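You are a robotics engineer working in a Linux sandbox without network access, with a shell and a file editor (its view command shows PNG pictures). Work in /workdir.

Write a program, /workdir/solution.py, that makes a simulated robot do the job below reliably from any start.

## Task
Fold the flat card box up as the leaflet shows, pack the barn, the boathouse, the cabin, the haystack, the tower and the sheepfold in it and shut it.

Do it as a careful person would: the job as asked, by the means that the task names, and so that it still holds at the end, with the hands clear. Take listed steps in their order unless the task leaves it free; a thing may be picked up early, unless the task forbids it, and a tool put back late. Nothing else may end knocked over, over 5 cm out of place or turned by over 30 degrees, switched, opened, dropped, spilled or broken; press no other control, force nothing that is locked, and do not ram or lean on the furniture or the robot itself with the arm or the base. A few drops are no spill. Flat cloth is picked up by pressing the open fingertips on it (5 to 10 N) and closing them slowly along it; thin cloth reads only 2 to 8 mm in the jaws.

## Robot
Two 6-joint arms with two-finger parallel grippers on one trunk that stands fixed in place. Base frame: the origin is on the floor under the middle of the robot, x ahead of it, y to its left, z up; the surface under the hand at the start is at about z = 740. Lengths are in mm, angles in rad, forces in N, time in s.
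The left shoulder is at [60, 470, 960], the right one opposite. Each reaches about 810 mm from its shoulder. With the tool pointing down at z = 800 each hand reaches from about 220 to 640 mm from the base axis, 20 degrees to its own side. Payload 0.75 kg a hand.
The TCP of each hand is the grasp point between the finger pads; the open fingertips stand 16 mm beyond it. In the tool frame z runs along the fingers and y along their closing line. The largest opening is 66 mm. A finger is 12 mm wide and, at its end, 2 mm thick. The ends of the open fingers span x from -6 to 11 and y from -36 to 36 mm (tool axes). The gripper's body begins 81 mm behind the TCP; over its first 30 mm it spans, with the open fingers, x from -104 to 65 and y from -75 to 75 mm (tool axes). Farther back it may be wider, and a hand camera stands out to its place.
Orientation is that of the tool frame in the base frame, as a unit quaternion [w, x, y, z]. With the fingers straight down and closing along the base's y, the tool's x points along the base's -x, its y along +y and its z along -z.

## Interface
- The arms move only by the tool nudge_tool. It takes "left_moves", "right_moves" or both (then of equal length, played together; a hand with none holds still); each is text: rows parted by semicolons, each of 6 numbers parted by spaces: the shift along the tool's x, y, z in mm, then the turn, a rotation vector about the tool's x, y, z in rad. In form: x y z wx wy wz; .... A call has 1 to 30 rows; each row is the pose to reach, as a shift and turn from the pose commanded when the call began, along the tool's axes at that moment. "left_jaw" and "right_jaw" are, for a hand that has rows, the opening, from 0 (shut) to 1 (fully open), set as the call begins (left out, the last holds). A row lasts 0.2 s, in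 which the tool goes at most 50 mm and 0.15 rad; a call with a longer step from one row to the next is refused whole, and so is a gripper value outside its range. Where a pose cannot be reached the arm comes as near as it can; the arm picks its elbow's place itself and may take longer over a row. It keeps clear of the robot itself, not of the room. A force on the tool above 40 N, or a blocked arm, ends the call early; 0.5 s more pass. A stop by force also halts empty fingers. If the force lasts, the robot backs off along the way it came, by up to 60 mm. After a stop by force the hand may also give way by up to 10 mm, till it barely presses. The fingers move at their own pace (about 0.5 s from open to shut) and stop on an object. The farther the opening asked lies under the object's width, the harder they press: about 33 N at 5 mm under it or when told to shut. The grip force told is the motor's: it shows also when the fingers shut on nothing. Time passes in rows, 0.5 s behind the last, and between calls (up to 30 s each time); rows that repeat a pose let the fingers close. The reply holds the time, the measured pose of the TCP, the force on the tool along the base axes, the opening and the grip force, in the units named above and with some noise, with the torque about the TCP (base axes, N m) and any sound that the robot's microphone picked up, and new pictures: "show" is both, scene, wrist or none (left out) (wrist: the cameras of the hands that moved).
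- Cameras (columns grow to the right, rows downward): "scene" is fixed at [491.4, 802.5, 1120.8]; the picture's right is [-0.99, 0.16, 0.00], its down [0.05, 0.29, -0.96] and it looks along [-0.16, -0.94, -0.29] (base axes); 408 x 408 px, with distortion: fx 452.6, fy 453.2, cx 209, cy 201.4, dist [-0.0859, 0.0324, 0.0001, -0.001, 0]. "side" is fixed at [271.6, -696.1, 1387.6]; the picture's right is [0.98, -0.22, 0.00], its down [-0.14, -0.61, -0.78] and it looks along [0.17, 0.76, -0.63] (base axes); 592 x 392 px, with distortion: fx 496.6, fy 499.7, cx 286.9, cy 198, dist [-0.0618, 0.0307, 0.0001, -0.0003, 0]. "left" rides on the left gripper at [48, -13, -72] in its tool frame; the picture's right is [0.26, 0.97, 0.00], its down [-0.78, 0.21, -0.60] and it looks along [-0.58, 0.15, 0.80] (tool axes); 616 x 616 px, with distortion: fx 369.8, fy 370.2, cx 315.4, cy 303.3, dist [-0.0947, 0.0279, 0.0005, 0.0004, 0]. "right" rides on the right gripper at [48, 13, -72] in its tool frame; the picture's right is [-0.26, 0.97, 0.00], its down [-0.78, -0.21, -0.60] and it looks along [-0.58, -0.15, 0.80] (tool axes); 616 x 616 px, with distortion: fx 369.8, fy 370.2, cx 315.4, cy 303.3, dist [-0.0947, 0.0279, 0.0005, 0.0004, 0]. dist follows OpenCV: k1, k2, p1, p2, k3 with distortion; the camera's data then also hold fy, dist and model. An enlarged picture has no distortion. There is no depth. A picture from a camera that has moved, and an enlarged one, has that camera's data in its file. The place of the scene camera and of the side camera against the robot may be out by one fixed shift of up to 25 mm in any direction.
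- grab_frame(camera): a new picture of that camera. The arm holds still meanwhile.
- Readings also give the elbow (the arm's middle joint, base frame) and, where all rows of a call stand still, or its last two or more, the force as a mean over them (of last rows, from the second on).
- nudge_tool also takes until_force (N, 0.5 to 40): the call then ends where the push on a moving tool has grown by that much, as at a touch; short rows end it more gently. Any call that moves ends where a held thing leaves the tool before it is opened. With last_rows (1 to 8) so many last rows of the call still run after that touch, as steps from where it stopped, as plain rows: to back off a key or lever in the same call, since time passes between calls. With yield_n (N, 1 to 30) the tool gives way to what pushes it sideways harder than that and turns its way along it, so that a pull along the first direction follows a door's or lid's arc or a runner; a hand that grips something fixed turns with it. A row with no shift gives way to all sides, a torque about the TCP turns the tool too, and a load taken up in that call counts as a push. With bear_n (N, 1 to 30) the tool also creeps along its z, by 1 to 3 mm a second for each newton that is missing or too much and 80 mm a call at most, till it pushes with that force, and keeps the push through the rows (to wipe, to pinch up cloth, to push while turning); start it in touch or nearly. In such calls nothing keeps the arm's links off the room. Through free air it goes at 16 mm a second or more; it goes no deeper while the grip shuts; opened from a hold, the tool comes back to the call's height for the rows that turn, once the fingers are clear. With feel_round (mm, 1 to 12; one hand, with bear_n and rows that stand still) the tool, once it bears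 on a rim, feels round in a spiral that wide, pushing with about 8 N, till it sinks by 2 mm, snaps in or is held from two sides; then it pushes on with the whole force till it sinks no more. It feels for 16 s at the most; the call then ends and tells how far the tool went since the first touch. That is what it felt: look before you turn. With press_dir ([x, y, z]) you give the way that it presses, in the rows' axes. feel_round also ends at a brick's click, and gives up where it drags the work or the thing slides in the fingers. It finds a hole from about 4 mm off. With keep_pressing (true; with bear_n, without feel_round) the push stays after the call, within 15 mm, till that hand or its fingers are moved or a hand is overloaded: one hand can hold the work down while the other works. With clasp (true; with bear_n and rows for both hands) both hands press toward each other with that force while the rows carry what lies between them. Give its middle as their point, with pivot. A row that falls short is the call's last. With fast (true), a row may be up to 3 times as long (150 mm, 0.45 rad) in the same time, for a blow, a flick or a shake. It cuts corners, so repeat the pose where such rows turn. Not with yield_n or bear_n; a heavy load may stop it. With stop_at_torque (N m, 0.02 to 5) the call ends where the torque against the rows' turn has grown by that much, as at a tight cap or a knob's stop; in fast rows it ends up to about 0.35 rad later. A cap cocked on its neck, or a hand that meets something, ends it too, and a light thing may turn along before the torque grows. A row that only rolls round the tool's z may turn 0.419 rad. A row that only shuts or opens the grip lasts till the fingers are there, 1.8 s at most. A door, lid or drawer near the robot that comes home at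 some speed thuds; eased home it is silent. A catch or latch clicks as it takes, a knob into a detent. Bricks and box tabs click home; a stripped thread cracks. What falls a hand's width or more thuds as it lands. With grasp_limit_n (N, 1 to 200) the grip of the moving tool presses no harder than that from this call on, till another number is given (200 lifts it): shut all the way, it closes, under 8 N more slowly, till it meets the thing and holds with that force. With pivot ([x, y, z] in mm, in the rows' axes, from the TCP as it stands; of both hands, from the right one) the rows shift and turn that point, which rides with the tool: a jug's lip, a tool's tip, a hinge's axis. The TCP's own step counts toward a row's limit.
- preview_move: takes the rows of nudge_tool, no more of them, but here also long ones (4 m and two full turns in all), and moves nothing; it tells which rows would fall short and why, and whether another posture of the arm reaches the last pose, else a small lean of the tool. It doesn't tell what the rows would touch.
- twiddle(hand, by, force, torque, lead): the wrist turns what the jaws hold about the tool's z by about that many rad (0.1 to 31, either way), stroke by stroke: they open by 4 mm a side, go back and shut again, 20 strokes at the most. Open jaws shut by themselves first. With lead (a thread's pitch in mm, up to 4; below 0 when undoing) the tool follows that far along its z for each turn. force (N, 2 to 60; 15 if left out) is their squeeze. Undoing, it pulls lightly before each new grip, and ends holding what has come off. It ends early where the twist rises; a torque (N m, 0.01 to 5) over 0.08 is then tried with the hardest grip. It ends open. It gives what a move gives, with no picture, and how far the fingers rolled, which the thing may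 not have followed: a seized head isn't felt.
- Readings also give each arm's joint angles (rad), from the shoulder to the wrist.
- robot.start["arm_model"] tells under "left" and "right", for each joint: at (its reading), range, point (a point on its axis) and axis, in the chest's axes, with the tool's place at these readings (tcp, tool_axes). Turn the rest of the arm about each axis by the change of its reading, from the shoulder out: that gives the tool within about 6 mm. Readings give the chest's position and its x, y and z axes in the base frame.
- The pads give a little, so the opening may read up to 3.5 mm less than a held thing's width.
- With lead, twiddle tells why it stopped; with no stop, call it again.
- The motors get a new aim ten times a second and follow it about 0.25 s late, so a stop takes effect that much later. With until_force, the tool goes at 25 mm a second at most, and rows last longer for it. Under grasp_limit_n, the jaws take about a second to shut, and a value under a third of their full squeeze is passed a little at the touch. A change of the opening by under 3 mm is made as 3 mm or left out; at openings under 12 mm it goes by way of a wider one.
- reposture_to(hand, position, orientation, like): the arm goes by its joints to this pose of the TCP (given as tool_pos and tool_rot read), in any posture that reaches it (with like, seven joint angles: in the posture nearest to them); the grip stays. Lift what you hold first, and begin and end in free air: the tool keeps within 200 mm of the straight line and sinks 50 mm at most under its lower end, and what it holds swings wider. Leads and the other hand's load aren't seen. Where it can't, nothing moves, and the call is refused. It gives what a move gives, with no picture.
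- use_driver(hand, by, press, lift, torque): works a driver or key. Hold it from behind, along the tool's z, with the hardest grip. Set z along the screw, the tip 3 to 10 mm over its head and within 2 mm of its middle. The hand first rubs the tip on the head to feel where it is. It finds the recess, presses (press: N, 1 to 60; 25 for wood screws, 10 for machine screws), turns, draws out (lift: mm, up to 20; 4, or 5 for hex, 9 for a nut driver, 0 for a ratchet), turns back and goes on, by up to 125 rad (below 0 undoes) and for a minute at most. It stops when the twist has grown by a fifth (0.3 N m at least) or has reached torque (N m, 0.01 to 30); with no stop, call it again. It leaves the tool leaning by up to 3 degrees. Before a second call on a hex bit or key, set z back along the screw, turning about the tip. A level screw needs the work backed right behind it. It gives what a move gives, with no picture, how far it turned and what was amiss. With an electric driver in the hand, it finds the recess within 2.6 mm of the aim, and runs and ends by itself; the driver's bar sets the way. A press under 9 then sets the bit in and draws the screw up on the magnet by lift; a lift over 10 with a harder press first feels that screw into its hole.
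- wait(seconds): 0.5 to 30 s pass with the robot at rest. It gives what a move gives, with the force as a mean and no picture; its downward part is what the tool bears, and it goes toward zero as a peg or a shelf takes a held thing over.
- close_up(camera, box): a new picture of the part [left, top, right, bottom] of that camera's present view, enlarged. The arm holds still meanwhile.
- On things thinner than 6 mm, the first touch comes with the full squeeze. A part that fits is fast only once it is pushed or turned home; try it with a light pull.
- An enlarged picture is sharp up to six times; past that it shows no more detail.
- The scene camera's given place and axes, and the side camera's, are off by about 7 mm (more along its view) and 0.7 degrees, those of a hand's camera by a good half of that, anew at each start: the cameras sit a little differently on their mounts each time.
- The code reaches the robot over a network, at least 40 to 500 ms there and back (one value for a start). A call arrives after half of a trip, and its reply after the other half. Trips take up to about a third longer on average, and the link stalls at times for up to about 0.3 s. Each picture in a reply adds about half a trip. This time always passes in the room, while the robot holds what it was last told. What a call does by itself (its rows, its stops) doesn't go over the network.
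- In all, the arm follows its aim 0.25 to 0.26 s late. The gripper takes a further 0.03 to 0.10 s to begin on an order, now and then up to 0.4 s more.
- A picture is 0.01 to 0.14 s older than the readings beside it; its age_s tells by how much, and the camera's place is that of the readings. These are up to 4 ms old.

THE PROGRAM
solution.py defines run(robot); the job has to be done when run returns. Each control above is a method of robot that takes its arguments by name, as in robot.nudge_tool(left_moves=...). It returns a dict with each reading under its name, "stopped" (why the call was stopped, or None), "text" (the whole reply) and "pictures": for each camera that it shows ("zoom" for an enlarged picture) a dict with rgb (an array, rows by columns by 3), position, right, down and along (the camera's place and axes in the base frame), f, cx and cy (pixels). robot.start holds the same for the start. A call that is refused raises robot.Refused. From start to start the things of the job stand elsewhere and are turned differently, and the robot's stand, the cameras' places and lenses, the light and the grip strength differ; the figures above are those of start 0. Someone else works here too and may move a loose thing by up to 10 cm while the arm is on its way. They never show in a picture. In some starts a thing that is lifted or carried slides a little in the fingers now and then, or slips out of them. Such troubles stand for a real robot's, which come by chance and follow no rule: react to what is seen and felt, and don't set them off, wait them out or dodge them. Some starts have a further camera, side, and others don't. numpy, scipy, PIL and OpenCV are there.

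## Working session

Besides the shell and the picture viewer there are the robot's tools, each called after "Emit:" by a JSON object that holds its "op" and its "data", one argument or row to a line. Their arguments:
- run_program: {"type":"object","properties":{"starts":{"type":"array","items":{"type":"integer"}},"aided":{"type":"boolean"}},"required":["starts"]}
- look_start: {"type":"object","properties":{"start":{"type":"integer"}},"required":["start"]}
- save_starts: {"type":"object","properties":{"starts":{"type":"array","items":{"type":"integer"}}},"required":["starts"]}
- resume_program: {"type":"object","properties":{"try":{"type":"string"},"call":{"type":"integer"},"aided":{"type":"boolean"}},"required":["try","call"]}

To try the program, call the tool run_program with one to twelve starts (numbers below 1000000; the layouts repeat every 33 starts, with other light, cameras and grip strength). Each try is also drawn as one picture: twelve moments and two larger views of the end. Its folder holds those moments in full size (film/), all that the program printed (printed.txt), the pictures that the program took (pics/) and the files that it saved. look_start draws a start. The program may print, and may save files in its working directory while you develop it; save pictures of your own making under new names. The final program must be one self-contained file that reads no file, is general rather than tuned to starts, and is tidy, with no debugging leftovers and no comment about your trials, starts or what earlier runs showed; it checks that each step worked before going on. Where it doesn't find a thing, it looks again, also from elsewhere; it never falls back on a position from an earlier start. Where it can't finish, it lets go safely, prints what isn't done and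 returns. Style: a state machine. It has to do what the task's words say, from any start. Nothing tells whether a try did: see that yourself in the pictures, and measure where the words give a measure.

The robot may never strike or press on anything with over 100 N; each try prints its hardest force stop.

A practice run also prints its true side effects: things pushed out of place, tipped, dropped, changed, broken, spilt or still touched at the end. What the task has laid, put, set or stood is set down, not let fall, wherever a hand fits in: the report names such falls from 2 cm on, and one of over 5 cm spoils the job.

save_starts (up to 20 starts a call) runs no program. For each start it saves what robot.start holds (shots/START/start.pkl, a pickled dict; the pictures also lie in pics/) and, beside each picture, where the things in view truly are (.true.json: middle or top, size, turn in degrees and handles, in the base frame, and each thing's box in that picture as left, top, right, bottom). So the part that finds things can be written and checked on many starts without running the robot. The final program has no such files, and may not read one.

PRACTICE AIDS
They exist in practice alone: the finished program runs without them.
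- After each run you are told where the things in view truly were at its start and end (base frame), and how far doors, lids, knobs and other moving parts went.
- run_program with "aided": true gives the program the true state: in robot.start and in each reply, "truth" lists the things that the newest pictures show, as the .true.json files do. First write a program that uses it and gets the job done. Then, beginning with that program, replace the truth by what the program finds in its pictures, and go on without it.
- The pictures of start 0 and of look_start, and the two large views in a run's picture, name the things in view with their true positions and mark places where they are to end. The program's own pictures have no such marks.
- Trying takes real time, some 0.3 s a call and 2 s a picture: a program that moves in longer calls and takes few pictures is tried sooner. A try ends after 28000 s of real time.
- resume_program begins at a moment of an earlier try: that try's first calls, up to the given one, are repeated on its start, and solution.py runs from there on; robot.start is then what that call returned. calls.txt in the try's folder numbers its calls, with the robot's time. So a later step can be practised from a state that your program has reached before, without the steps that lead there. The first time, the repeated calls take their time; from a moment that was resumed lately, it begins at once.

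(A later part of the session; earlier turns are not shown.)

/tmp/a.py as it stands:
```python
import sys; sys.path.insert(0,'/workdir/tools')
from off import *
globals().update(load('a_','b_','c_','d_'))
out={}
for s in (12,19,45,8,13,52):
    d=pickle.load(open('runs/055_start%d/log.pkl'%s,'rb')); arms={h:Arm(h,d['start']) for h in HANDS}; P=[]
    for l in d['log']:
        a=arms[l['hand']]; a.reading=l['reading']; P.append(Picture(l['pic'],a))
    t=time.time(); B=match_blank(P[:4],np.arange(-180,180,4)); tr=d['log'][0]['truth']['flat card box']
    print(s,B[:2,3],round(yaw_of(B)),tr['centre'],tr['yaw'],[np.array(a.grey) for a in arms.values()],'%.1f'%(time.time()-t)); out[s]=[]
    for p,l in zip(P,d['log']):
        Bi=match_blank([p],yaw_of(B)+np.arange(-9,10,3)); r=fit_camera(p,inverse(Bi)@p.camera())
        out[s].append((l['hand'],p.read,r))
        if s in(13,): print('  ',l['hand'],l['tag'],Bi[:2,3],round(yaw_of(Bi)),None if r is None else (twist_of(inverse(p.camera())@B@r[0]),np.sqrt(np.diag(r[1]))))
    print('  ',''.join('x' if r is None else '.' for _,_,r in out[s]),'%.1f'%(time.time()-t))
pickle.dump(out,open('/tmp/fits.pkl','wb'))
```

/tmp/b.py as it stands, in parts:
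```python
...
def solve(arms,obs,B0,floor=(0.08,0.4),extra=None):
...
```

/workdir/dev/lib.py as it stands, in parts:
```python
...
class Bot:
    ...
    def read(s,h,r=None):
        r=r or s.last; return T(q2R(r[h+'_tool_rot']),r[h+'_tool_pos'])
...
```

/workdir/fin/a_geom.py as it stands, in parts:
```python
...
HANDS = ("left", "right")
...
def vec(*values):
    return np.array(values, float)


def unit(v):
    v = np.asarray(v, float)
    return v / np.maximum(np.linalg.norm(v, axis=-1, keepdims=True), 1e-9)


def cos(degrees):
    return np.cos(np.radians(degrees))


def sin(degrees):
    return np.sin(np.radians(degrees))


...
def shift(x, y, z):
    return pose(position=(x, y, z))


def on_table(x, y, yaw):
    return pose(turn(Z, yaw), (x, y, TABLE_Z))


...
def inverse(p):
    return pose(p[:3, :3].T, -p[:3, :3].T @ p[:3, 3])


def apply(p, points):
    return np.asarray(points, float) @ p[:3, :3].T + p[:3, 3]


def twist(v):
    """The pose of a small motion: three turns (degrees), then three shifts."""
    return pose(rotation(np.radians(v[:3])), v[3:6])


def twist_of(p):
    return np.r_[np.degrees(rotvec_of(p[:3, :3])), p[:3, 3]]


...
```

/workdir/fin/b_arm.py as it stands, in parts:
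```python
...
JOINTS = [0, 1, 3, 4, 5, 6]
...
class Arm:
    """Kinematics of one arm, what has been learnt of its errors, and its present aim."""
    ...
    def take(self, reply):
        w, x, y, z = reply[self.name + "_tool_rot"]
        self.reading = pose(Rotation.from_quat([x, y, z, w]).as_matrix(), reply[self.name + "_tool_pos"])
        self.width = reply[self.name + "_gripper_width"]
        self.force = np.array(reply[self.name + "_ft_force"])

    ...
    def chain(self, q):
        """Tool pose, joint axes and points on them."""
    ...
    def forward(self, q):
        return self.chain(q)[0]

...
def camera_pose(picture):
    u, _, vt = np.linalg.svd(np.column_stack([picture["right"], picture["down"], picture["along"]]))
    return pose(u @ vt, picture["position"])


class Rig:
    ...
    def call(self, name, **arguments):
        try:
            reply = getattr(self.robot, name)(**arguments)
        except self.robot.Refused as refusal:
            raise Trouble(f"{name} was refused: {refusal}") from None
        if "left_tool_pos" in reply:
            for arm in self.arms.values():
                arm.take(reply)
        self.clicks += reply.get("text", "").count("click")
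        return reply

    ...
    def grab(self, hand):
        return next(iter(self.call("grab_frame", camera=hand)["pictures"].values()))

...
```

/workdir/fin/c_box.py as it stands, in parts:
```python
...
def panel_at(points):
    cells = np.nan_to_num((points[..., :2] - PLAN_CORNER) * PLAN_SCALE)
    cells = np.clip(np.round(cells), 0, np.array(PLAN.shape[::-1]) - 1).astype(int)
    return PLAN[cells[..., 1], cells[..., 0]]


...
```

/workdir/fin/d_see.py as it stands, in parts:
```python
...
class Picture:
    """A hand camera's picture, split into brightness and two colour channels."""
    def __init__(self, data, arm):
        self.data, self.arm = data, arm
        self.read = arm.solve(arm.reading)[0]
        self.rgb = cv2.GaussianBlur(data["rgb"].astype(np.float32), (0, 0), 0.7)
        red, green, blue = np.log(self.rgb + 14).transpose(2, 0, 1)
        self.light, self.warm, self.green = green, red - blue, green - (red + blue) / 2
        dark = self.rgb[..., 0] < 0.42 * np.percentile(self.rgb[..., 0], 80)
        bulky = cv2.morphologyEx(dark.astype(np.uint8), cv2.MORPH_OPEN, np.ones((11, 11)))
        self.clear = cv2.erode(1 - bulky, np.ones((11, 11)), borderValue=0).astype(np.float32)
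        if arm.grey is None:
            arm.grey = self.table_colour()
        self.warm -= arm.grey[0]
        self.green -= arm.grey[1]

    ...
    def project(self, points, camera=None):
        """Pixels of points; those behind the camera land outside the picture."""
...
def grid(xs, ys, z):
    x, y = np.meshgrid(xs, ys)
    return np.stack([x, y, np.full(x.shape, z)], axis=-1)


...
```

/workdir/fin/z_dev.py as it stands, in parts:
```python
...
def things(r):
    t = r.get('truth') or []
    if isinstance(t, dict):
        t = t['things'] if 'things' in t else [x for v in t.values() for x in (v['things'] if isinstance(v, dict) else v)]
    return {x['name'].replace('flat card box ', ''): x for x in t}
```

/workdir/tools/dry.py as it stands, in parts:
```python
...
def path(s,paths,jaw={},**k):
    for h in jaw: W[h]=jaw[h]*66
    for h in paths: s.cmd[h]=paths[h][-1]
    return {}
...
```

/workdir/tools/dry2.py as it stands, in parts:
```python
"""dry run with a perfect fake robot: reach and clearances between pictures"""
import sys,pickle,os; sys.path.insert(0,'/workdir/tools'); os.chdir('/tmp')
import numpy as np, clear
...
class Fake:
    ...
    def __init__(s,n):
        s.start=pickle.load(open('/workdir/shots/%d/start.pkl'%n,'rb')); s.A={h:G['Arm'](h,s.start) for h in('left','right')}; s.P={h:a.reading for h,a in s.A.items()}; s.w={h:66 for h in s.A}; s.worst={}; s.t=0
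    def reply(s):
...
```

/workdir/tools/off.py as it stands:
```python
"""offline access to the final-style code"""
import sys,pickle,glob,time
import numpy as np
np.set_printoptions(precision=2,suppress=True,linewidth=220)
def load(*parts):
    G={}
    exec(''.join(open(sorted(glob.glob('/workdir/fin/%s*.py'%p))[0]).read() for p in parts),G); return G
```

```bash
cd /workdir; cat > /tmp/c.py <<'E'
import sys; sys.path.insert(0,'/workdir/tools')
from off import *
globals().update(load('a_','b_','c_','d_'))
F=pickle.load(open('/tmp/fits.pkl','rb'))
def grav(a,q):
    T,ax,pt=a.chain(q); ms=[(0.9,(pt[1]+pt[2])/2,2),(0.7,(pt[2]+pt[3])/2,4),(1.0,pt[3]+0.45*(T[:3,3]-pt[3]),6)]
    return np.array([sum(ax[j]@np.cross(c-pt[j],[0,0,-9.81*m])/1000 for m,c,n in ms if j<n) for j in range(6)])
def fit(s,use,floor=(0.05,0.25)):
    d=D[s]; arms={h:Arm(h,d['start']) for h in HANDS}; tr=d['log'][0]['truth']['flat card box']; B0=np.r_[tr['centre'][:2],tr['yaw']]
    dr=[c['drift'] for c in d['calls'] if c['name']=='grab_frame']
    obs=[(h,q,r,k[h],grav(arms[h],q)) for (h,q,r),k in zip(F[s],dr) if r is not None]
    Ws=[np.linalg.inv(np.linalg.cholesky(o[2][1]+np.diag([floor[0]**2]*3+[floor[1]**2]*3))) for o in obs]
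    n={'grav':6,'back':6,'base':12,'gain':12,'len':4,'tilt':3,'sin':24}; sd={'grav':.3,'back':.2,'base':1,'gain':.5,'len':2,'tilt':1,'sin':.4}; N=sum(n[u] for u in use)
    def res(v):
        B=on_table(*(B0+v[24:27])); out=[]; E={}; k=27
        for u in use: E[u]=v[k:k+n[u]]; k+=n[u]
        if 'tilt' in E: B=B@twist([E['tilt'][0]*.3,E['tilt'][1]*.3,0,0,0,E['tilt'][2]])
        for (h,q,r,dr,g),W in zip(obs,Ws):
            i=HANDS.index(h); u=v[12*i:][:12]; a=arms[h]; dq=u[:6].copy()
            if 'grav' in E: dq+=E['grav']*g
            if 'back' in E: dq+=E['back']*dr
            if 'gain' in E: dq+=E['gain'][6*i:6*i+6]*q
            if 'sin' in E: dq+=E['sin'][12*i:12*i+6]*np.sin(q)+E['sin'][12*i+6:12*i+12]*np.cos(q)
            T,ax,pt=a.chain(q+np.radians(dq))
            if 'len' in E: T=shift(*(unit(pt[2]-pt[1])*E['len'][2*i]+unit(pt[3]-pt[2])*E['len'][2*i+1]))@T
            if 'base' in E: T=shift(*a.shoulder)@twist(E['base'][6*i:6*i+6]*[.3,.3,.3,2,2,2])@shift(*-a.shoulder)@T
            out.append(W@twist_of(inverse(B@r[0])@T@a.given_mount@twist(u[6:])))
        return np.r_[np.concatenate(out),v[:24]/np.tile([3]*6+[.3]*3+[3]*3,2),v[27:]/np.concatenate([[sd[u]]*n[u] for u in use]+[[]]),v[24:27]/[.5,.5,.4]]
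    f=least_squares(res,np.zeros(27+N),loss='soft_l1'); return f
D={s:pickle.load(open('runs/055_start%d/log.pkl'%s,'rb')) for s in F}
for use in ([],['grav'],['back'],['base'],['gain'],['len'],['tilt'],['sin']):
    fs=[fit(s,use) for s in F]; print(use,[round(f.cost) for f in fs])
    if use and len(fs[0].x)<40:
        for f in fs[:4]: print('     ',f.x[27:])
E
python3 /tmp/c.py
```

```text
[] [95, 82, 104, 62, 60, 55]
['grav'] [93, 81, 102, 60, 58, 54]
      [-0.    0.01  0.    0.04  0.2   0.  ]
      [-0.   -0.02  0.02  0.08 -0.06  0.  ]
      [-0.    0.04 -0.11  0.03 -0.09  0.  ]
      [-0.   -0.02  0.04  0.13  0.14  0.  ]
['back'] [83, 70, 96, 56, 42, 54]
      [0.07 0.03 0.04 0.07 0.03 0.09]
      [-0.01  0.03  0.01  0.1   0.09  0.03]
      [ 0.03 -0.04  0.01 -0.03  0.03  0.15]
      [ 0.04 -0.02  0.01  0.05 -0.03  0.06]
['base'] [64, 53, 75, 38, 44, 24]
      [ 1.19 -0.84 -0.03 -0.03 -0.31  0.3  -1.56 -0.32  0.04  1.49  2.46 -0.4 ]
      [ 0.24  1.19  0.03  0.09  2.65  0.14  0.12  0.04 -0.05  1.83 -1.02  0.28]
      [ 0.31 -1.48 -0.03  0.01 -0.36  0.1  -1.12 -1.09  0.04  1.47  2.4  -0.36]
      [ 1.25  0.21 -0.    1.73 -0.68 -0.07 -1.19  0.05  0.04  3.88  1.96  0.11]
['gain'] [78, 70, 89, 43, 46, 47]
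      [-0.07  0.2   0.04  0.28  0.12  0.06 -0.28 -0.1   0.3   0.57  0.05  0.07]
      [ 0.42 -0.11 -0.11  0.04  0.02  0.08  0.22  0.22  0.23  0.14  0.21  0.05]
      [-0.12  0.27  0.08  0.06  0.13  0.07 -0.56 -0.2   0.36  0.22  0.02 -0.01]
      [-0.18 -0.27 -0.18  0.24  0.08  0.07 -0.49 -0.45  0.28  0.34 -0.01 -0.  ]
['len'] [89, 76, 99, 55, 52, 49]
      [ 1.5  -0.69  3.22  0.74]
      [-3.4  -0.81  0.33  0.55]
      [ 1.39 -0.39  3.33  2.72]
      [ 0.23 -1.02  2.83  1.96]
['tilt'] [81, 75, 90, 60, 53, 48]
      [-0.11  1.49 -2.88]
      [ 0.24 -0.93  1.67]
      [ 0.2   1.69 -3.06]
      [ 0.06  0.5  -1.66]
['sin'] [68, 64, 87, 38, 42, 45]
```

```bash
cd /workdir; sed -i '/^for use in/,$d' /tmp/c.py; sed -i "s/'base':1,/'base':1.5,/" /tmp/c.py; cat >> /tmp/c.py <<'E'
for use in ([],['grav'],['back'],['gain'],['len'],['sin']):
    fs=[fit(s,['base']+use) for s in F]; print(use,[round(f.cost) for f in fs])
    if not use:
        for f in fs: print('     ',f.x[:6],f.x[27:33]*[.3,.3,.3,2,2,2],f.x[12:18],f.x[33:39]*[.3,.3,.3,2,2,2])
    elif len(fs[0].x)<46:
        for f in fs: print('     ',f.x[39:])
E
python3 /tmp/c.py
```

```text
[] [61, 51, 72, 34, 42, 21]
      [ 0.89  0.26 -0.18 -2.73 -0.1   2.16] [ 0.37 -0.25 -0.02 -0.44 -0.9   0.65] [ 1.28  0.13 -0.21 -4.54  1.21  1.69] [-0.52 -0.07  0.03  3.56  5.   -1.08]
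      [-0.93 -0.67  0.08  3.86 -0.8  -0.45] [ 0.09  0.39  0.02 -0.45  4.94  0.44] [-1.57 -0.44  0.62  4.8   0.71 -2.15] [ 0.04  0.01 -0.03  4.42 -2.62  0.71]
      [ 0.93  0.63 -0.25 -2.81 -0.06  1.86] [ 0.09 -0.46 -0.02 -0.34 -0.99  0.17] [ 1.34  0.28 -0.13 -4.56  1.18  1.75] [-0.39 -0.32  0.03  3.44  4.84 -1.08]
      [ 0.1  -0.35 -0.02 -0.79  2.18 -0.2 ] [ 0.41  0.1  -0.    4.23 -1.36 -0.35] [ 1.38 -0.05  0.09 -4.36  1.66 -2.34] [-0.42  0.08  0.03  7.76  4.33  0.23]
      [-1.54 -0.06  0.05  3.98 -0.47  0.81] [-0.24  0.08  0.03 -3.27  2.37 -0.05] [ 0.45 -0.19 -0.02 -0.32 -2.17 -1.96] [-0.44 -0.08  0.01 -4.68 -0.53  0.18]
      [-0.9  -0.1   0.07  3.74 -0.86 -0.45] [-0.27  0.06  0.02 -0.41  4.51  0.27] [-1.54  0.05  0.68  4.7   0.61 -1.76] [ 0.37 -0.37 -0.03  4.12 -2.96  1.41]
['grav'] [61, 50, 71, 34, 41, 19]
      [ 0.   -0.01 -0.   -0.01  0.05  0.  ]
      [-0.   -0.   -0.02 -0.11 -0.14  0.  ]
      [ 0.    0.03 -0.08 -0.13 -0.05  0.  ]
      [ 0.   -0.01  0.02  0.1  -0.03  0.  ]
      [ 0.    0.01  0.03  0.03 -0.03  0.  ]
      [-0.    0.04 -0.02  0.19  0.01  0.  ]
['back'] [45, 40, 66, 29, 28, 20]
      [0.06 0.05 0.03 0.09 0.05 0.09]
      [0.01 0.02 0.03 0.09 0.06 0.04]
      [ 0.03 -0.01 -0.01  0.01  0.02  0.12]
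      [0.02 0.   0.01 0.07 0.01 0.05]
      [0.03 0.03 0.03 0.12 0.07 0.06]
      [ 0.01  0.02 -0.   -0.01 -0.01  0.02]
['gain'] [51, 41, 68, 27, 35, 18]
['len'] [60, 49, 72, 32, 39, 20]
      [-0.19  0.31  1.34  0.35]
      [-1.05  0.13  0.07  1.04]
      [0.09 0.01 0.47 0.97]
      [-0.86 -0.81  1.61  0.88]
      [-1.12  0.18  0.51 -1.96]
      [-0.46 -0.86  0.17  0.03]
['sin'] [45, 38, 67, 23, 28, 16]
```

```bash
cd /workdir; cat > /tmp/d.py <<'E'
exec(open('/tmp/c.py').read().split('for use in')[0])
ims=[]; obs=[]
for s in F:
    d=D[s]; f=fit(s,['base','back']); row=[]
    for i,h in enumerate(HANDS):
        a=Arm(h,d['start']); ls=[l for l in d['log'] if l['hand']==h and l['width']>60]; a.reading=ls[0]['reading']; p=Picture(ls[0]['pic'],a)
        red=np.max([cv2.GaussianBlur(l['pic']['rgb'][...,0].astype(np.float32),(0,0),.7) for l in ls],0); M=a.given_mount@twist(f.x[12*i+6:12*i+12])
        dark=cv2.morphologyEx((red<0.55*np.percentile(red,70)).astype(np.uint8),cv2.MORPH_OPEN,np.ones((2,2))); px=np.argwhere(dark)[:,::-1]
        for sy in(-1,1):
            P=vec(-3.5,33*sy,17); u0=p.project(P,a.given_mount); dr=unit(unit(u0-p.project(P+[0,25*sy,-50],a.given_mount))+unit(u0-p.project(P+X,a.given_mount)))
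            near=px[np.linalg.norm(px-u0,axis=1)<60]; c=near[np.argmax(near@dr)].astype(np.float32)
            c2=cv2.cornerSubPix(np.minimum(red,0.9*np.percentile(red,70)).astype(np.float32),c.reshape(1,1,2).copy(),(6,6),(1,1),(3,30,0.01)).ravel()
            obs.append((s,h,sy,p,M,c2,np.mean([l['width'] for l in ls]),a.given_mount))
            x,y=int(c[0]),int(c[1]); im=cv2.resize(red[y-20:y+45,x-35:x+35].astype(np.uint8),None,fx=2,fy=2); im=cv2.cvtColor(im,cv2.COLOR_GRAY2BGR); cv2.circle(im,tuple(np.round((c2-[x-35,y-20]+.25)*2).astype(int)),1,(0,0,255),-1); row.append(im)
    ims.append(np.hstack(row))
cv2.imwrite('v/a.png',np.vstack([np.hstack(ims[:3]),np.hstack(ims[3:])]))
r=lambda v:np.concatenate([p.project(vec(v[0],sy*v[1],v[2]),M)-c for s,h,sy,p,M,c,w,_ in obs])
g=least_squares(r,[-3.5,33,17]); print(g.x); print(g.fun.reshape(-1,8))
# mount shifts from the corners alone
for k in range(0,len(obs),2):
    o=obs[k:k+2]; M=o[0][4]; e=least_squares(lambda v:np.concatenate([p.project(vec(g.x[0],sy*g.x[1],g.x[2])+v,M)-c for s,h,sy,p,M,c,w,_ in o]),np.zeros(3)); print(o[0][:2],o[0][6].round(2),e.x,e.fun)
pickle.dump([(s,h,sy,c) for s,h,sy,p,M,c,w,_ in obs],open('/tmp/corn.pkl','wb'))
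E
python3 /tmp/d.py
```

```text
[-18.75  41.02  24.83]
[[ 12.84 -31.68  -3.33  31.33   6.78  26.6   -3.49 -32.23]
 [  7.17 -23.89  -4.74  31.29   9.65  29.58  -3.2  -25.46]
 [  9.95 -40.97  -7.99  32.83   9.94  29.71  -5.24 -29.4 ]
 [  1.42 -16.16  -4.2   28.71   4.81  28.38  -4.67 -22.49]
 [  4.81 -28.68  -5.22  28.84   7.16  26.5   -4.87 -27.33]
 [  3.38 -23.04  -8.07  31.47   2.24  27.67  -9.21 -18.15]]
(12, 'left') 66.0 [-0.28 -1.62 -1.19] [  6.44 -30.15  -7.24  33.11]
(12, 'right') 65.92 [-1.63 -0.87  0.03] [  6.51  30.41  -5.86 -27.6 ]
(19, 'left') 65.8 [ 0.4  -0.66  0.57] [  5.66 -26.36  -6.38  28.98]
(19, 'right') 65.75 [ 0.67 -0.77 -0.35] [  6.33  29.2   -5.59 -26.17]
(45, 'left') 65.9 [-1.12 -0.14 -1.81] [  7.55 -34.95  -8.5   38.63]
(45, 'right') 65.95 [ 0.47 -0.55 -1.28] [  6.73  31.45  -5.91 -28.08]
(8, 'left') 66.0 [0.28 0.16 2.63] [  4.56 -21.22  -5.05  23.31]
(8, 'right') 65.8 [0.   0.14 0.97] [  5.75  26.53  -5.18 -24.19]
(13, 'left') 65.9 [-0.99  0.15  0.69] [  5.73 -27.13  -6.37  29.83]
(13, 'right') 65.8 [-0.21 -0.36 -0.52] [  6.09  28.14  -5.5  -25.65]
(52, 'left') 65.75 [0.78 0.44 0.63] [  5.58 -25.98  -6.33  28.78]
(52, 'right') 65.9 [0.9  1.45 0.26] [  5.31  24.28  -4.75 -22.1 ]
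```

View /workdir/v/a.png

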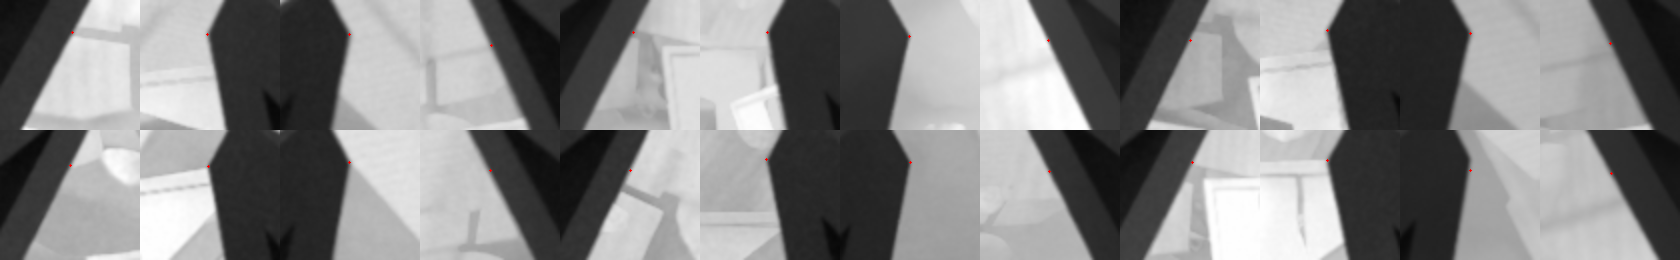

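```bash
cd /workdir; sed -i 's/P=vec(-3.5,33\*sy,17)/P=vec(7,33*sy,17)/; s/p.project(P+\[0,25\*sy,-50\]/p.project(P+[4,5*sy,-12]/; s/p.project(P+X,/p.project(P-X,/; s/least_squares(r,\[-3.5,33,17\])/least_squares(r,[7,33,17])/' /tmp/d.py; python3 /tmp/d.py
```

```text
[ 8.45 32.92 15.53]
[[ 0.59 -0.06  1.18  0.64  0.73 -2.15 -0.22 -1.43]
 [ 1.3   2.28  1.46  0.51  0.76 -0.84  0.78 -1.04]
 [ 0.36 -1.06  0.07  1.3   0.42 -1.83 -0.45 -1.54]
 [ 0.13  1.58  1.19  0.16  0.04 -1.3   1.03  0.77]
 [ 0.87  0.08 -0.56 -0.48  1.76 -3.1   2.04  0.42]
 [ 0.    1.21  0.4   0.06 -1.82  2.49  0.31  3.2 ]]
(12, 'left') 66.0 [-0.14 -0.23  0.36] [ 0.06 -0.24 -0.07  0.26]
(12, 'right') 65.92 [-0.15 -0.11 -0.75] [-0.08 -0.32  0.07  0.29]
(19, 'left') 65.8 [ 0.23 -0.44  0.18] [-0.18  0.79  0.22 -0.86]
(19, 'right') 65.75 [-0.13 -0.23 -0.15] [ 0.02  0.07 -0.01 -0.06]
(45, 'left') 65.9 [-0.05 -0.05  0.12] [ 0.26 -1.09 -0.32  1.2 ]
(45, 'right') 65.95 [-0.19 -0.04 -0.54] [-0.03 -0.13  0.03  0.11]
(8, 'left') 66.0 [ 0.01 -0.19  0.42] [-0.17  0.73  0.2  -0.8 ]
(8, 'right') 65.8 [-0.08 -0.18  0.13] [-0.29 -1.14  0.24  1.04]
(13, 'left') 65.9 [ 0.23 -0.11 -0.65] [-0.03  0.11  0.03 -0.12]
(13, 'right') 65.8 [-0.   -0.54 -0.46] [-0.45 -1.78  0.37  1.63]
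(52, 'left') 65.75 [ 0.1  -0.08  0.15] [-0.12  0.53  0.15 -0.59]
(52, 'right') 65.9 [0.21 0.3  1.12] [-0.13 -0.5   0.1   0.46]
```

View /workdir/v/a.png

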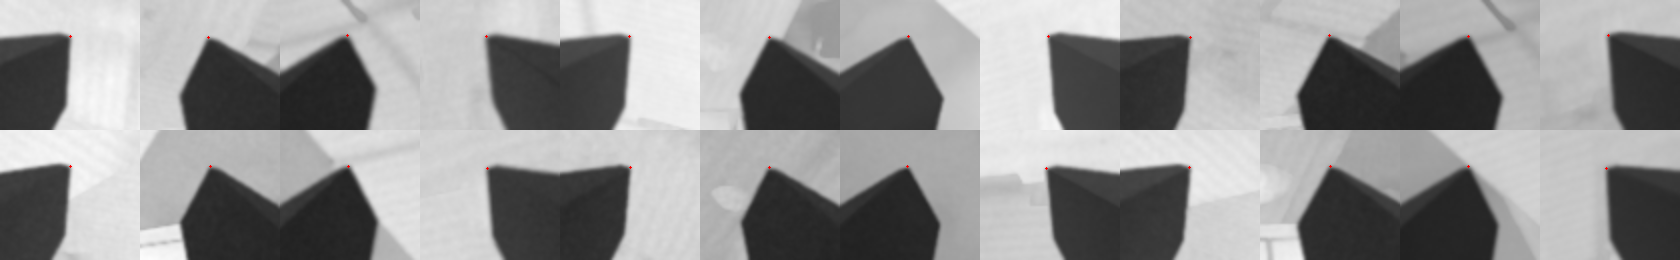

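```bash
cd /workdir; sed -i 's/self.read = arm.solve(arm.reading)\[0\]/self.read = arm.solve(camera_pose(data) @ inverse(arm.given_mount))[0]/' fin/d_see.py; python3 /tmp/a.py | tail -1;  sed -i '/^for use in/,$d' /tmp/c.py;  cat >> /tmp/c.py <<'E'
for use in ([],['back'],['gain'],['grav']):
    fs=[fit(s,['base']+use) for s in F]; print(use,[round(f.cost) for f in fs])
    if not use:
        for f in fs: print('     ',f.x[:6],f.x[27:33]*[.3,.3,.3,2,2,2],f.x[12:18],f.x[33:39]*[.3,.3,.3,2,2,2])
    elif use==['back']:
        for f in fs: print('     ',f.x[39:])
d=D[19]; print([c['reply'].keys() for c in d['calls'] if c['name']=='grab_frame'][0], d['calls'][0]['reply']['left_tool_rot'],d['calls'][0]['reply']['left_joint angles'] if 'left_joint angles' in d['calls'][0]['reply'] else d['calls'][0]['reply'].keys())
E
python3 /tmp/c.py
```

```text
   .................... 2.5
[] [20, 20, 61, 16, 17, 30]
      [ 0.89  0.4   0.01 -2.75 -0.09  2.25] [ 0.17 -0.52 -0.02  0.52 -3.41  0.29] [ 1.28  0.17  0.03 -4.56  1.13  1.78] [-0.39 -0.32  0.03  3.54  5.93  0.32]
      [-0.9  -0.23  0.15  3.72 -0.87 -0.38] [-0.22  0.05  0.02 -0.56  5.34  0.61] [-1.63  0.26  0.56  4.68  0.66 -2.06] [ 0.5  -0.43 -0.03  3.57 -2.92  1.09]
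      [ 0.9   0.52  0.02 -2.76 -0.15  1.83] [ 0.02 -0.59 -0.02  0.66 -1.91 -0.51] [ 1.31  0.29  0.12 -4.6   1.07  1.69] [-0.28 -0.39  0.03  4.15  4.98  0.64]
      [ 0.16  0.08 -0.08 -0.92  2.05 -0.15] [ 0.04 -0.03 -0.    3.82 -1.98 -0.07] [ 1.47 -0.24  0.16 -4.42  1.75 -2.21] [-0.53  0.06  0.03  7.86  4.66  0.54]
      [-1.59 -0.11  0.31  4.01 -0.52  0.71] [-0.31  0.02  0.03 -2.71  2.67  0.96] [ 0.46  0.15  0.13 -0.34 -2.22 -2.04] [-0.16 -0.3   0.01 -3.92 -0.67  0.75]
      [-0.82 -0.26  0.32  3.68 -0.84 -0.32] [-0.35  0.02  0.02 -0.55  3.4   0.  ] [-1.66  0.41  0.68  4.64  0.56 -1.83] [ 0.66 -0.46 -0.03  3.94 -2.07  2.3 ]
['back'] [19, 19, 60, 15, 16, 25]
      [-0.01 -0.   -0.01  0.01 -0.01 -0.01]
      [-0.02  0.01 -0.01  0.01  0.01 -0.01]
      [-0.02 -0.01 -0.    0.01 -0.01 -0.02]
      [-0.01 -0.01 -0.01 -0.   -0.01  0.  ]
      [-0.    0.01 -0.01 -0.01 -0.    0.  ]
      [-0.01  0.01 -0.02 -0.05 -0.01 -0.02]
['gain'] [18, 18, 60, 14, 14, 24]
['grav'] [18, 19, 61, 14, 15, 29]
dict_keys(['stopped', 'text', 'taken']) [-0.001, 0.001, 1.0, 0.002] [1.026, 0.255, 0.0, 1.319, 0.002, 1.573, 1.025]
```

```bash
cd /workdir; sed -i "s/fit(s,\['base','back'\])/fit(s,['base'])/" /tmp/d.py; python3 /tmp/d.py | cut -c1-60; cat > /tmp/e.py <<'E'
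import sys; sys.path.insert(0,'/workdir/tools')
from off import *
globals().update(load('a_','b_'))
for s in (12,19,45,8,13,52):
    d=pickle.load(open('runs/055_start%d/log.pkl'%s,'rb')); arms={h:Arm(h,d['start']) for h in HANDS}
    for h,a in arms.items():
        E=[];P=[];last=None;C=[]
        for c,n in zip(d['calls'],d['calls'][1:]):
            if c['name']=='nudge_tool' and n['name']=='grab_frame' and (last is None or np.abs(last-c['aim'][h]).max()>.01):
                last=c['aim'][h]; a.take(c['reply']); q=a.solve(a.reading)[0]; E.append(np.degrees(q-last)*np.sign(c['drift'][h])); P.append(a.reading[:3,3]-a.forward(last)[:3,3]); C.append(np.r_[np.degrees(q-last)[1],c['drift'][h][1]])
        C=np.array(C); print(s,h,'mean',np.mean(E,0),'sd',np.std(E,0),'pos',np.sqrt(np.mean(np.square(P),0)),'sh %.2f %.2f'%(C[C[:,1]>0,0].mean(),C[C[:,1]<0,0].mean()))
E
python3 /tmp/e.py
```

```text
[ 8.66 32.84 16.03]
[[-5.32  1.82 -4.59  2.19  2.43 -0.3   3.25  0.41]
 [ 4.34  1.78  3.3  -0.12 -3.14  0.08 -3.63  0.2 ]
 [-0.57  1.55 -2.74  3.01  0.15 -0.34  1.04 -0.47]
 [-4.64 -1.88 -3.73 -3.4   0.97 -2.1   2.66 -0.08]
 [ 4.75  1.79  3.33  1.13 -1.92 -1.09 -1.61  2.41]
 [-0.5  -5.87  0.65 -6.07  0.16  1.43  0.64  2.68]]
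(12, 'left') 66.0 [0.7  1.2  0.46] [ 0.06 -0.27 -0.08  0.3 ]
(12, 'right') 65.92 [ 0.15 -0.79  0.15] [-0.1  -0.38  0.08  
(19, 'left') 65.8 [ 0.11 -1.09 -0.27] [-0.18  0.79  0.22 -0.
(19, 'right') 65.75 [-0.17  0.83 -0.  ] [-0.02 -0.08  0.02  
(45, 'left') 65.9 [ 0.85  0.19 -0.35] [ 0.24 -1.03 -0.3   1.
(45, 'right') 65.95 [-0.15 -0.2   0.2 ] [-0.01 -0.05  0.01  
(8, 'left') 66.0 [-0.28  1.25 -0.36] [-0.18  0.81  0.22 -0.8
(8, 'right') 65.8 [-0.27 -0.59  0.21] [-0.3  -1.2   0.25  1.
(13, 'left') 65.9 [ 0.25 -1.25 -0.21] [-0.04  0.17  0.05 -0.
(13, 'right') 65.8 [ 0.1   0.5  -0.02] [-0.45 -1.77  0.37  1
(52, 'left') 65.75 [-1.33  0.35 -0.54] [-0.11  0.48  0.14 -0
(52, 'right') 65.9 [0.42 0.01 0.37] [-0.15 -0.57  0.12  0.52
12 left mean [ 0.01  0.1  -0.12 -0.22  0.09 -0.2 ] sd [0.14 0.19 0.18 0.52 0.18 0.49] pos [1.36 1.06 1.56] sh 0.06 -0.15
12 right mean [-0.09  0.13 -0.02 -0.15  0.02 -0.24] sd [0.16 0.17 0.13 0.31 0.22 0.3 ] pos [1.14 0.93 1.73] sh 0.17 -0.07
19 left mean [ 0.02  0.   -0.03 -0.24 -0.   -0.26] sd [0.15 0.18 0.21 0.56 0.18 0.54] pos [1.02 1.1  0.96] sh -0.07 -0.08
19 right mean [-0.08 -0.01 -0.13 -0.22 -0.09 -0.19] sd [0.12 0.25 0.2  0.33 0.21 0.44] pos [1.14 0.74 0.97] sh -0.05 -0.04
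45 left mean [-0.02  0.02 -0.08 -0.04  0.   -0.41] sd [0.18 0.21 0.27 0.46 0.32 0.34] pos [1.28 1.58 1.39] sh -0.00 -0.06
45 right mean [-0.06  0.14  0.01 -0.16 -0.04 -0.22] sd [0.1  0.28 0.31 0.38 0.24 0.45] pos [1.2  0.69 1.4 ] sh 0.11 -0.19
8 left mean [-0.02 -0.   -0.04  0.01 -0.06 -0.23] sd [0.13 0.17 0.16 0.29 0.25 0.23] pos [0.93 1.04 0.87] sh 0.02 0.05
8 right mean [-0.05 -0.04 -0.22 -0.05 -0.01 -0.11] sd [0.15 0.26 0.2  0.22 0.23 0.32] pos [1.31 1.09 1.35] sh -0.01 0.07
13 left mean [ 0.09  0.07 -0.12  0.02  0.1  -0.02] sd [0.19 0.27 0.41 0.48 0.27 0.41] pos [1.77 1.47 1.45] sh 0.11 0.01
13 right mean [-0.02  0.   -0.05 -0.01 -0.12 -0.08] sd [0.13 0.32 0.28 0.49 0.4  0.39] pos [1.2  0.76 1.41] sh -0.05 -0.06
52 left mean [ 0.05 -0.    0.   -0.12 -0.03 -0.11] sd [0.28 0.26 0.32 0.51 0.16 0.51] pos [1.74 2.02 1.32] sh -0.09 -0.09
52 right mean [-0.11  0.   -0.23 -0.12 -0.07 -0.04] sd [0.23 0.31 0.32 0.46 0.31 0.47] pos [1.27 1.39 1.84] sh 0.13 0.22
```

```bash
cd /workdir; cat > /tmp/e.py <<'E'
import sys; sys.path.insert(0,'/workdir/tools')
from off import *
globals().update(load('a_','b_'))
M0={}
for s in (12,19,45,8,13,52):
    d=pickle.load(open('runs/055_start%d/log.pkl'%s,'rb')); arms={h:Arm(h,d['start']) for h in HANDS}
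    for h,a in arms.items():
        M0.setdefault(h,a.given_mount); E=[twist_of(inverse(l['reading'])@camera_pose(l['pic'])@inverse(a.given_mount)) for l in d['log'] if l['hand']==h]
        print(s,h,a.given_mount[:3,3],twist_of(a.given_mount@inverse(M0[h]))[:3],'vs readings',np.mean(E,0),np.std(E,0))
print(d['start']['left_tool_rot'],d['start']['pictures']['left']['right'])
E
python3 /tmp/e.py
```

```text
12 left [ 48.95 -11.44 -71.55] [0. 0. 0.] vs readings [-0.03 -0.11  0.04 -0.28 -0.93 -0.72] [0.07 0.11 0.2  0.69 1.28 0.85]
12 right [ 48.05  12.16 -71.69] [0. 0. 0.] vs readings [-0.07 -0.17 -0.09 -0.08  0.3  -0.2 ] [0.06 0.09 0.21 0.65 0.89 0.6 ]
19 left [ 48.35 -13.68 -71.86] [ 0.08 -0.08  0.06] vs readings [-0.05 -0.05 -0.03 -0.27  0.45  0.43] [0.06 0.17 0.19 0.6  0.82 0.44]
19 right [ 48.15  13.52 -71.93] [ 0.05 -0.12  0.05] vs readings [-0.08 -0.08 -0.09  0.1  -0.76  0.26] [0.09 0.13 0.17 0.4  0.7  0.68]
45 left [ 48.98 -12.63 -71.97] [-0.09  0.06  0.05] vs readings [ 0.08 -0.15 -0.06 -0.54 -0.39 -0.06] [0.1  0.1  0.17 0.73 0.62 0.27]
45 right [ 47.87  12.36 -72.1 ] [-0.22 -0.03 -0.07] vs readings [ 0.1  -0.15 -0.01  0.23  0.18  0.04] [0.09 0.08 0.11 0.39 0.49 0.34]
8 left [ 48.35 -11.52 -71.71] [-0.07 -0.2   0.02] vs readings [ 0.03  0.15  0.05  0.36 -0.96 -0.44] [0.07 0.12 0.13 0.76 0.99 0.67]
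8 right [ 48.17  11.97 -72.  ] [-0.04 -0.18 -0.07] vs readings [-0.06 -0.03  0.01  0.13  0.35  0.08] [0.08 0.14 0.13 0.42 0.57 0.55]
13 left [ 48.42 -13.92 -71.83] [ 0.   -0.08  0.05] vs readings [ 0.   -0.   -0.04 -0.33  0.85  0.07] [0.07 0.14 0.17 0.37 0.82 0.35]
13 right [ 48.33  13.12 -72.02] [ 0.01 -0.02 -0.13] vs readings [-0.06 -0.15 -0.02 -0.21 -0.54  0.26] [0.1  0.12 0.14 0.3  0.7  0.44]
52 left [ 47.35 -12.17 -71.95] [ 0.08 -0.17  0.07] vs readings [-0.1   0.03  0.02  0.85  0.01 -0.02] [0.07 0.1  0.16 1.11 0.96 0.4 ]
52 right [ 48.81  12.48 -71.74] [ 0.01 -0.26  0.04] vs readings [-0.07  0.05 -0.07 -0.19  0.08  0.1 ] [0.09 0.09 0.07 0.46 0.57 0.61]
[-0.004, 0.001, 1.0, 0.005] [-0.25  0.97  0.01]
```

```bash
cd /workdir; cat > /tmp/e.py <<'E'
import sys; sys.path.insert(0,'/workdir/tools')
from off import *
globals().update(load('a_','b_'))
np.set_printoptions(precision=3)
A=[];Bs=[]
for s in range(40):
    st=pickle.load(open('shots/%d/start.pkl'%s,'rb'))
    for h in HANDS:
        a=Arm(h,st); k=[k for k in st if k.startswith(h) and 'joint' in k][0]; T=a.forward(np.array(st[k])[JOINTS])
        A.append(twist_of(inverse(T)@a.reading)); Bs.append(twist_of(inverse(T)@camera_pose(st['pictures'][h])))
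A=np.array(A);Bs=np.array(Bs)
for i in(0,1): print('tool',A[i::2].mean(0),A[i::2].std(0)); print('cam',Bs[i::2].mean(0),Bs[i::2].std(0))
print(st['left_tool_pos'],st['left_tool_rot'],st['pictures']['left']['position'],st['pictures']['left']['right'],st[k])
for s in(12,19):
  d=pickle.load(open('runs/055_start%d/log.pkl'%s,'rb')); a=Arm('left',d['start']); E=[]
  for c in d['calls']:
    if c['name']=='nudge_tool': a.take(c['reply']); E.append(twist_of(inverse(a.forward(np.array(c['reply'][k.replace('right','left')])[JOINTS]))@a.reading))
  print(np.mean(E,0),np.std(E,0))
print(d['calls'][1]['reply'])
E
python3 /tmp/e.py
```

```text
tool [ 0.019 -0.071 -0.068  0.177  0.419 -0.244] [0.071 0.06  0.052 0.318 0.284 0.298]
cam [-31.206 -24.015  72.354  48.512 -12.244 -71.997] [0.067 0.075 0.059 0.742 0.953 0.32 ]
tool [-0.021 -0.05   0.013  0.186 -0.215 -0.095] [0.058 0.082 0.06  0.239 0.275 0.323]
cam [-25.717 -33.417 100.814  48.534  12.537 -71.809] [0.09  0.055 0.064 0.499 0.446 0.514]
[339.2, 103.3, 1019.9] [-0.003, 0.0, 1.0, 0.005] [ 291.7   88.7 1091.6] [-0.257  0.966  0.011] [0.667, 0.225, 0.0, 1.468, 0.0, 1.457, 0.663]
[-0.015 -0.042 -0.063  0.12   0.218 -0.125] [0.07  0.063 0.065 0.305 0.34  0.429]
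[ 0.005 -0.028 -0.084  0.182  0.205 -0.115] [0.053 0.068 0.065 0.294 0.263 0.329]
{'stopped': None, 'text': 'taken', 'taken': ''}
```

```bash
cd /workdir
cat > /tmp/e.py <<'E'
import sys,json; sys.path.insert(0,'/workdir/tools')
from off import *
globals().update(load('a_','b_','c_','d_'))
IT=['barn','boathouse','cabin','haystack','tower','sheepfold']; LAY={}
for s in range(33):
    T={}
    for f in glob.glob('shots/%d/pics/*.true.json'%s):
        j=json.load(open(f)); j=j['things'] if isinstance(j,dict) else j
        for t in j: T[t['name']]=t
    LAY[s]=T
print(set(k for T in LAY.values() for k in T if 'flat card' not in k))
pickle.dump(LAY,open('/workdir/tools/lay.pkl','wb'))
ims=[]
for s,T in LAY.items():
    st=pickle.load(open('shots/%d/start.pkl'%s,'rb')); ys=np.arange(520,-640,-4.); xs=np.arange(800,130,-4.); G=np.transpose(grid(xs,ys,742.),(1,0,2)); im=np.zeros(G.shape[:2]+(3,),np.float32); got=np.zeros(G.shape[:2],bool)
    for c in ('side','scene'):
        if c not in st['pictures']: continue
        d=st['pictures'][c]; p=Picture.__new__(Picture); p.data=d; uv=p.project(G,camera_pose(d)).astype(np.float32); r=cv2.remap(d['rgb'],uv[...,0],uv[...,1],1); m=(r.max(2)>0)&~got; im[m]=r[m]; got|=m
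    im=np.ascontiguousarray(im.astype(np.uint8)); px=lambda P:np.round(np.c_[(520-P[:,1])/4,(800-P[:,0])/4]).astype(np.int32)
    b=T['flat card box']
    for B,col in((on_table(*b['centre'][:2],b['yaw']),(0,0,255)),(on_table(388,-30,0),(255,255,255))):
        m=(panel_at(apply(inverse(B),G))>=0).astype(np.uint8); cv2.drawContours(im,cv2.findContours(m,0,1)[0],-1,col,1)
    for n in IT:
        if n in T: cv2.circle(im,tuple(px(np.array([T[n]['centre']]))[0]),4,(255,0,0),1)
    cv2.putText(im,str(s),(3,14),0,.5,(0,255,0)); ims.append(im)
ims+=[ims[0]*0]*3
cv2.imwrite('v/a.png',np.vstack([np.hstack(ims[i*6:i*6+6]) for i in range(6)])[...,::-1])
E
python3 /tmp/e.py
```

```text
{'tower', 'cabin', 'sheepfold', 'haystack', 'barn', 'boathouse', 'red jack plug', 'green lead'}
```

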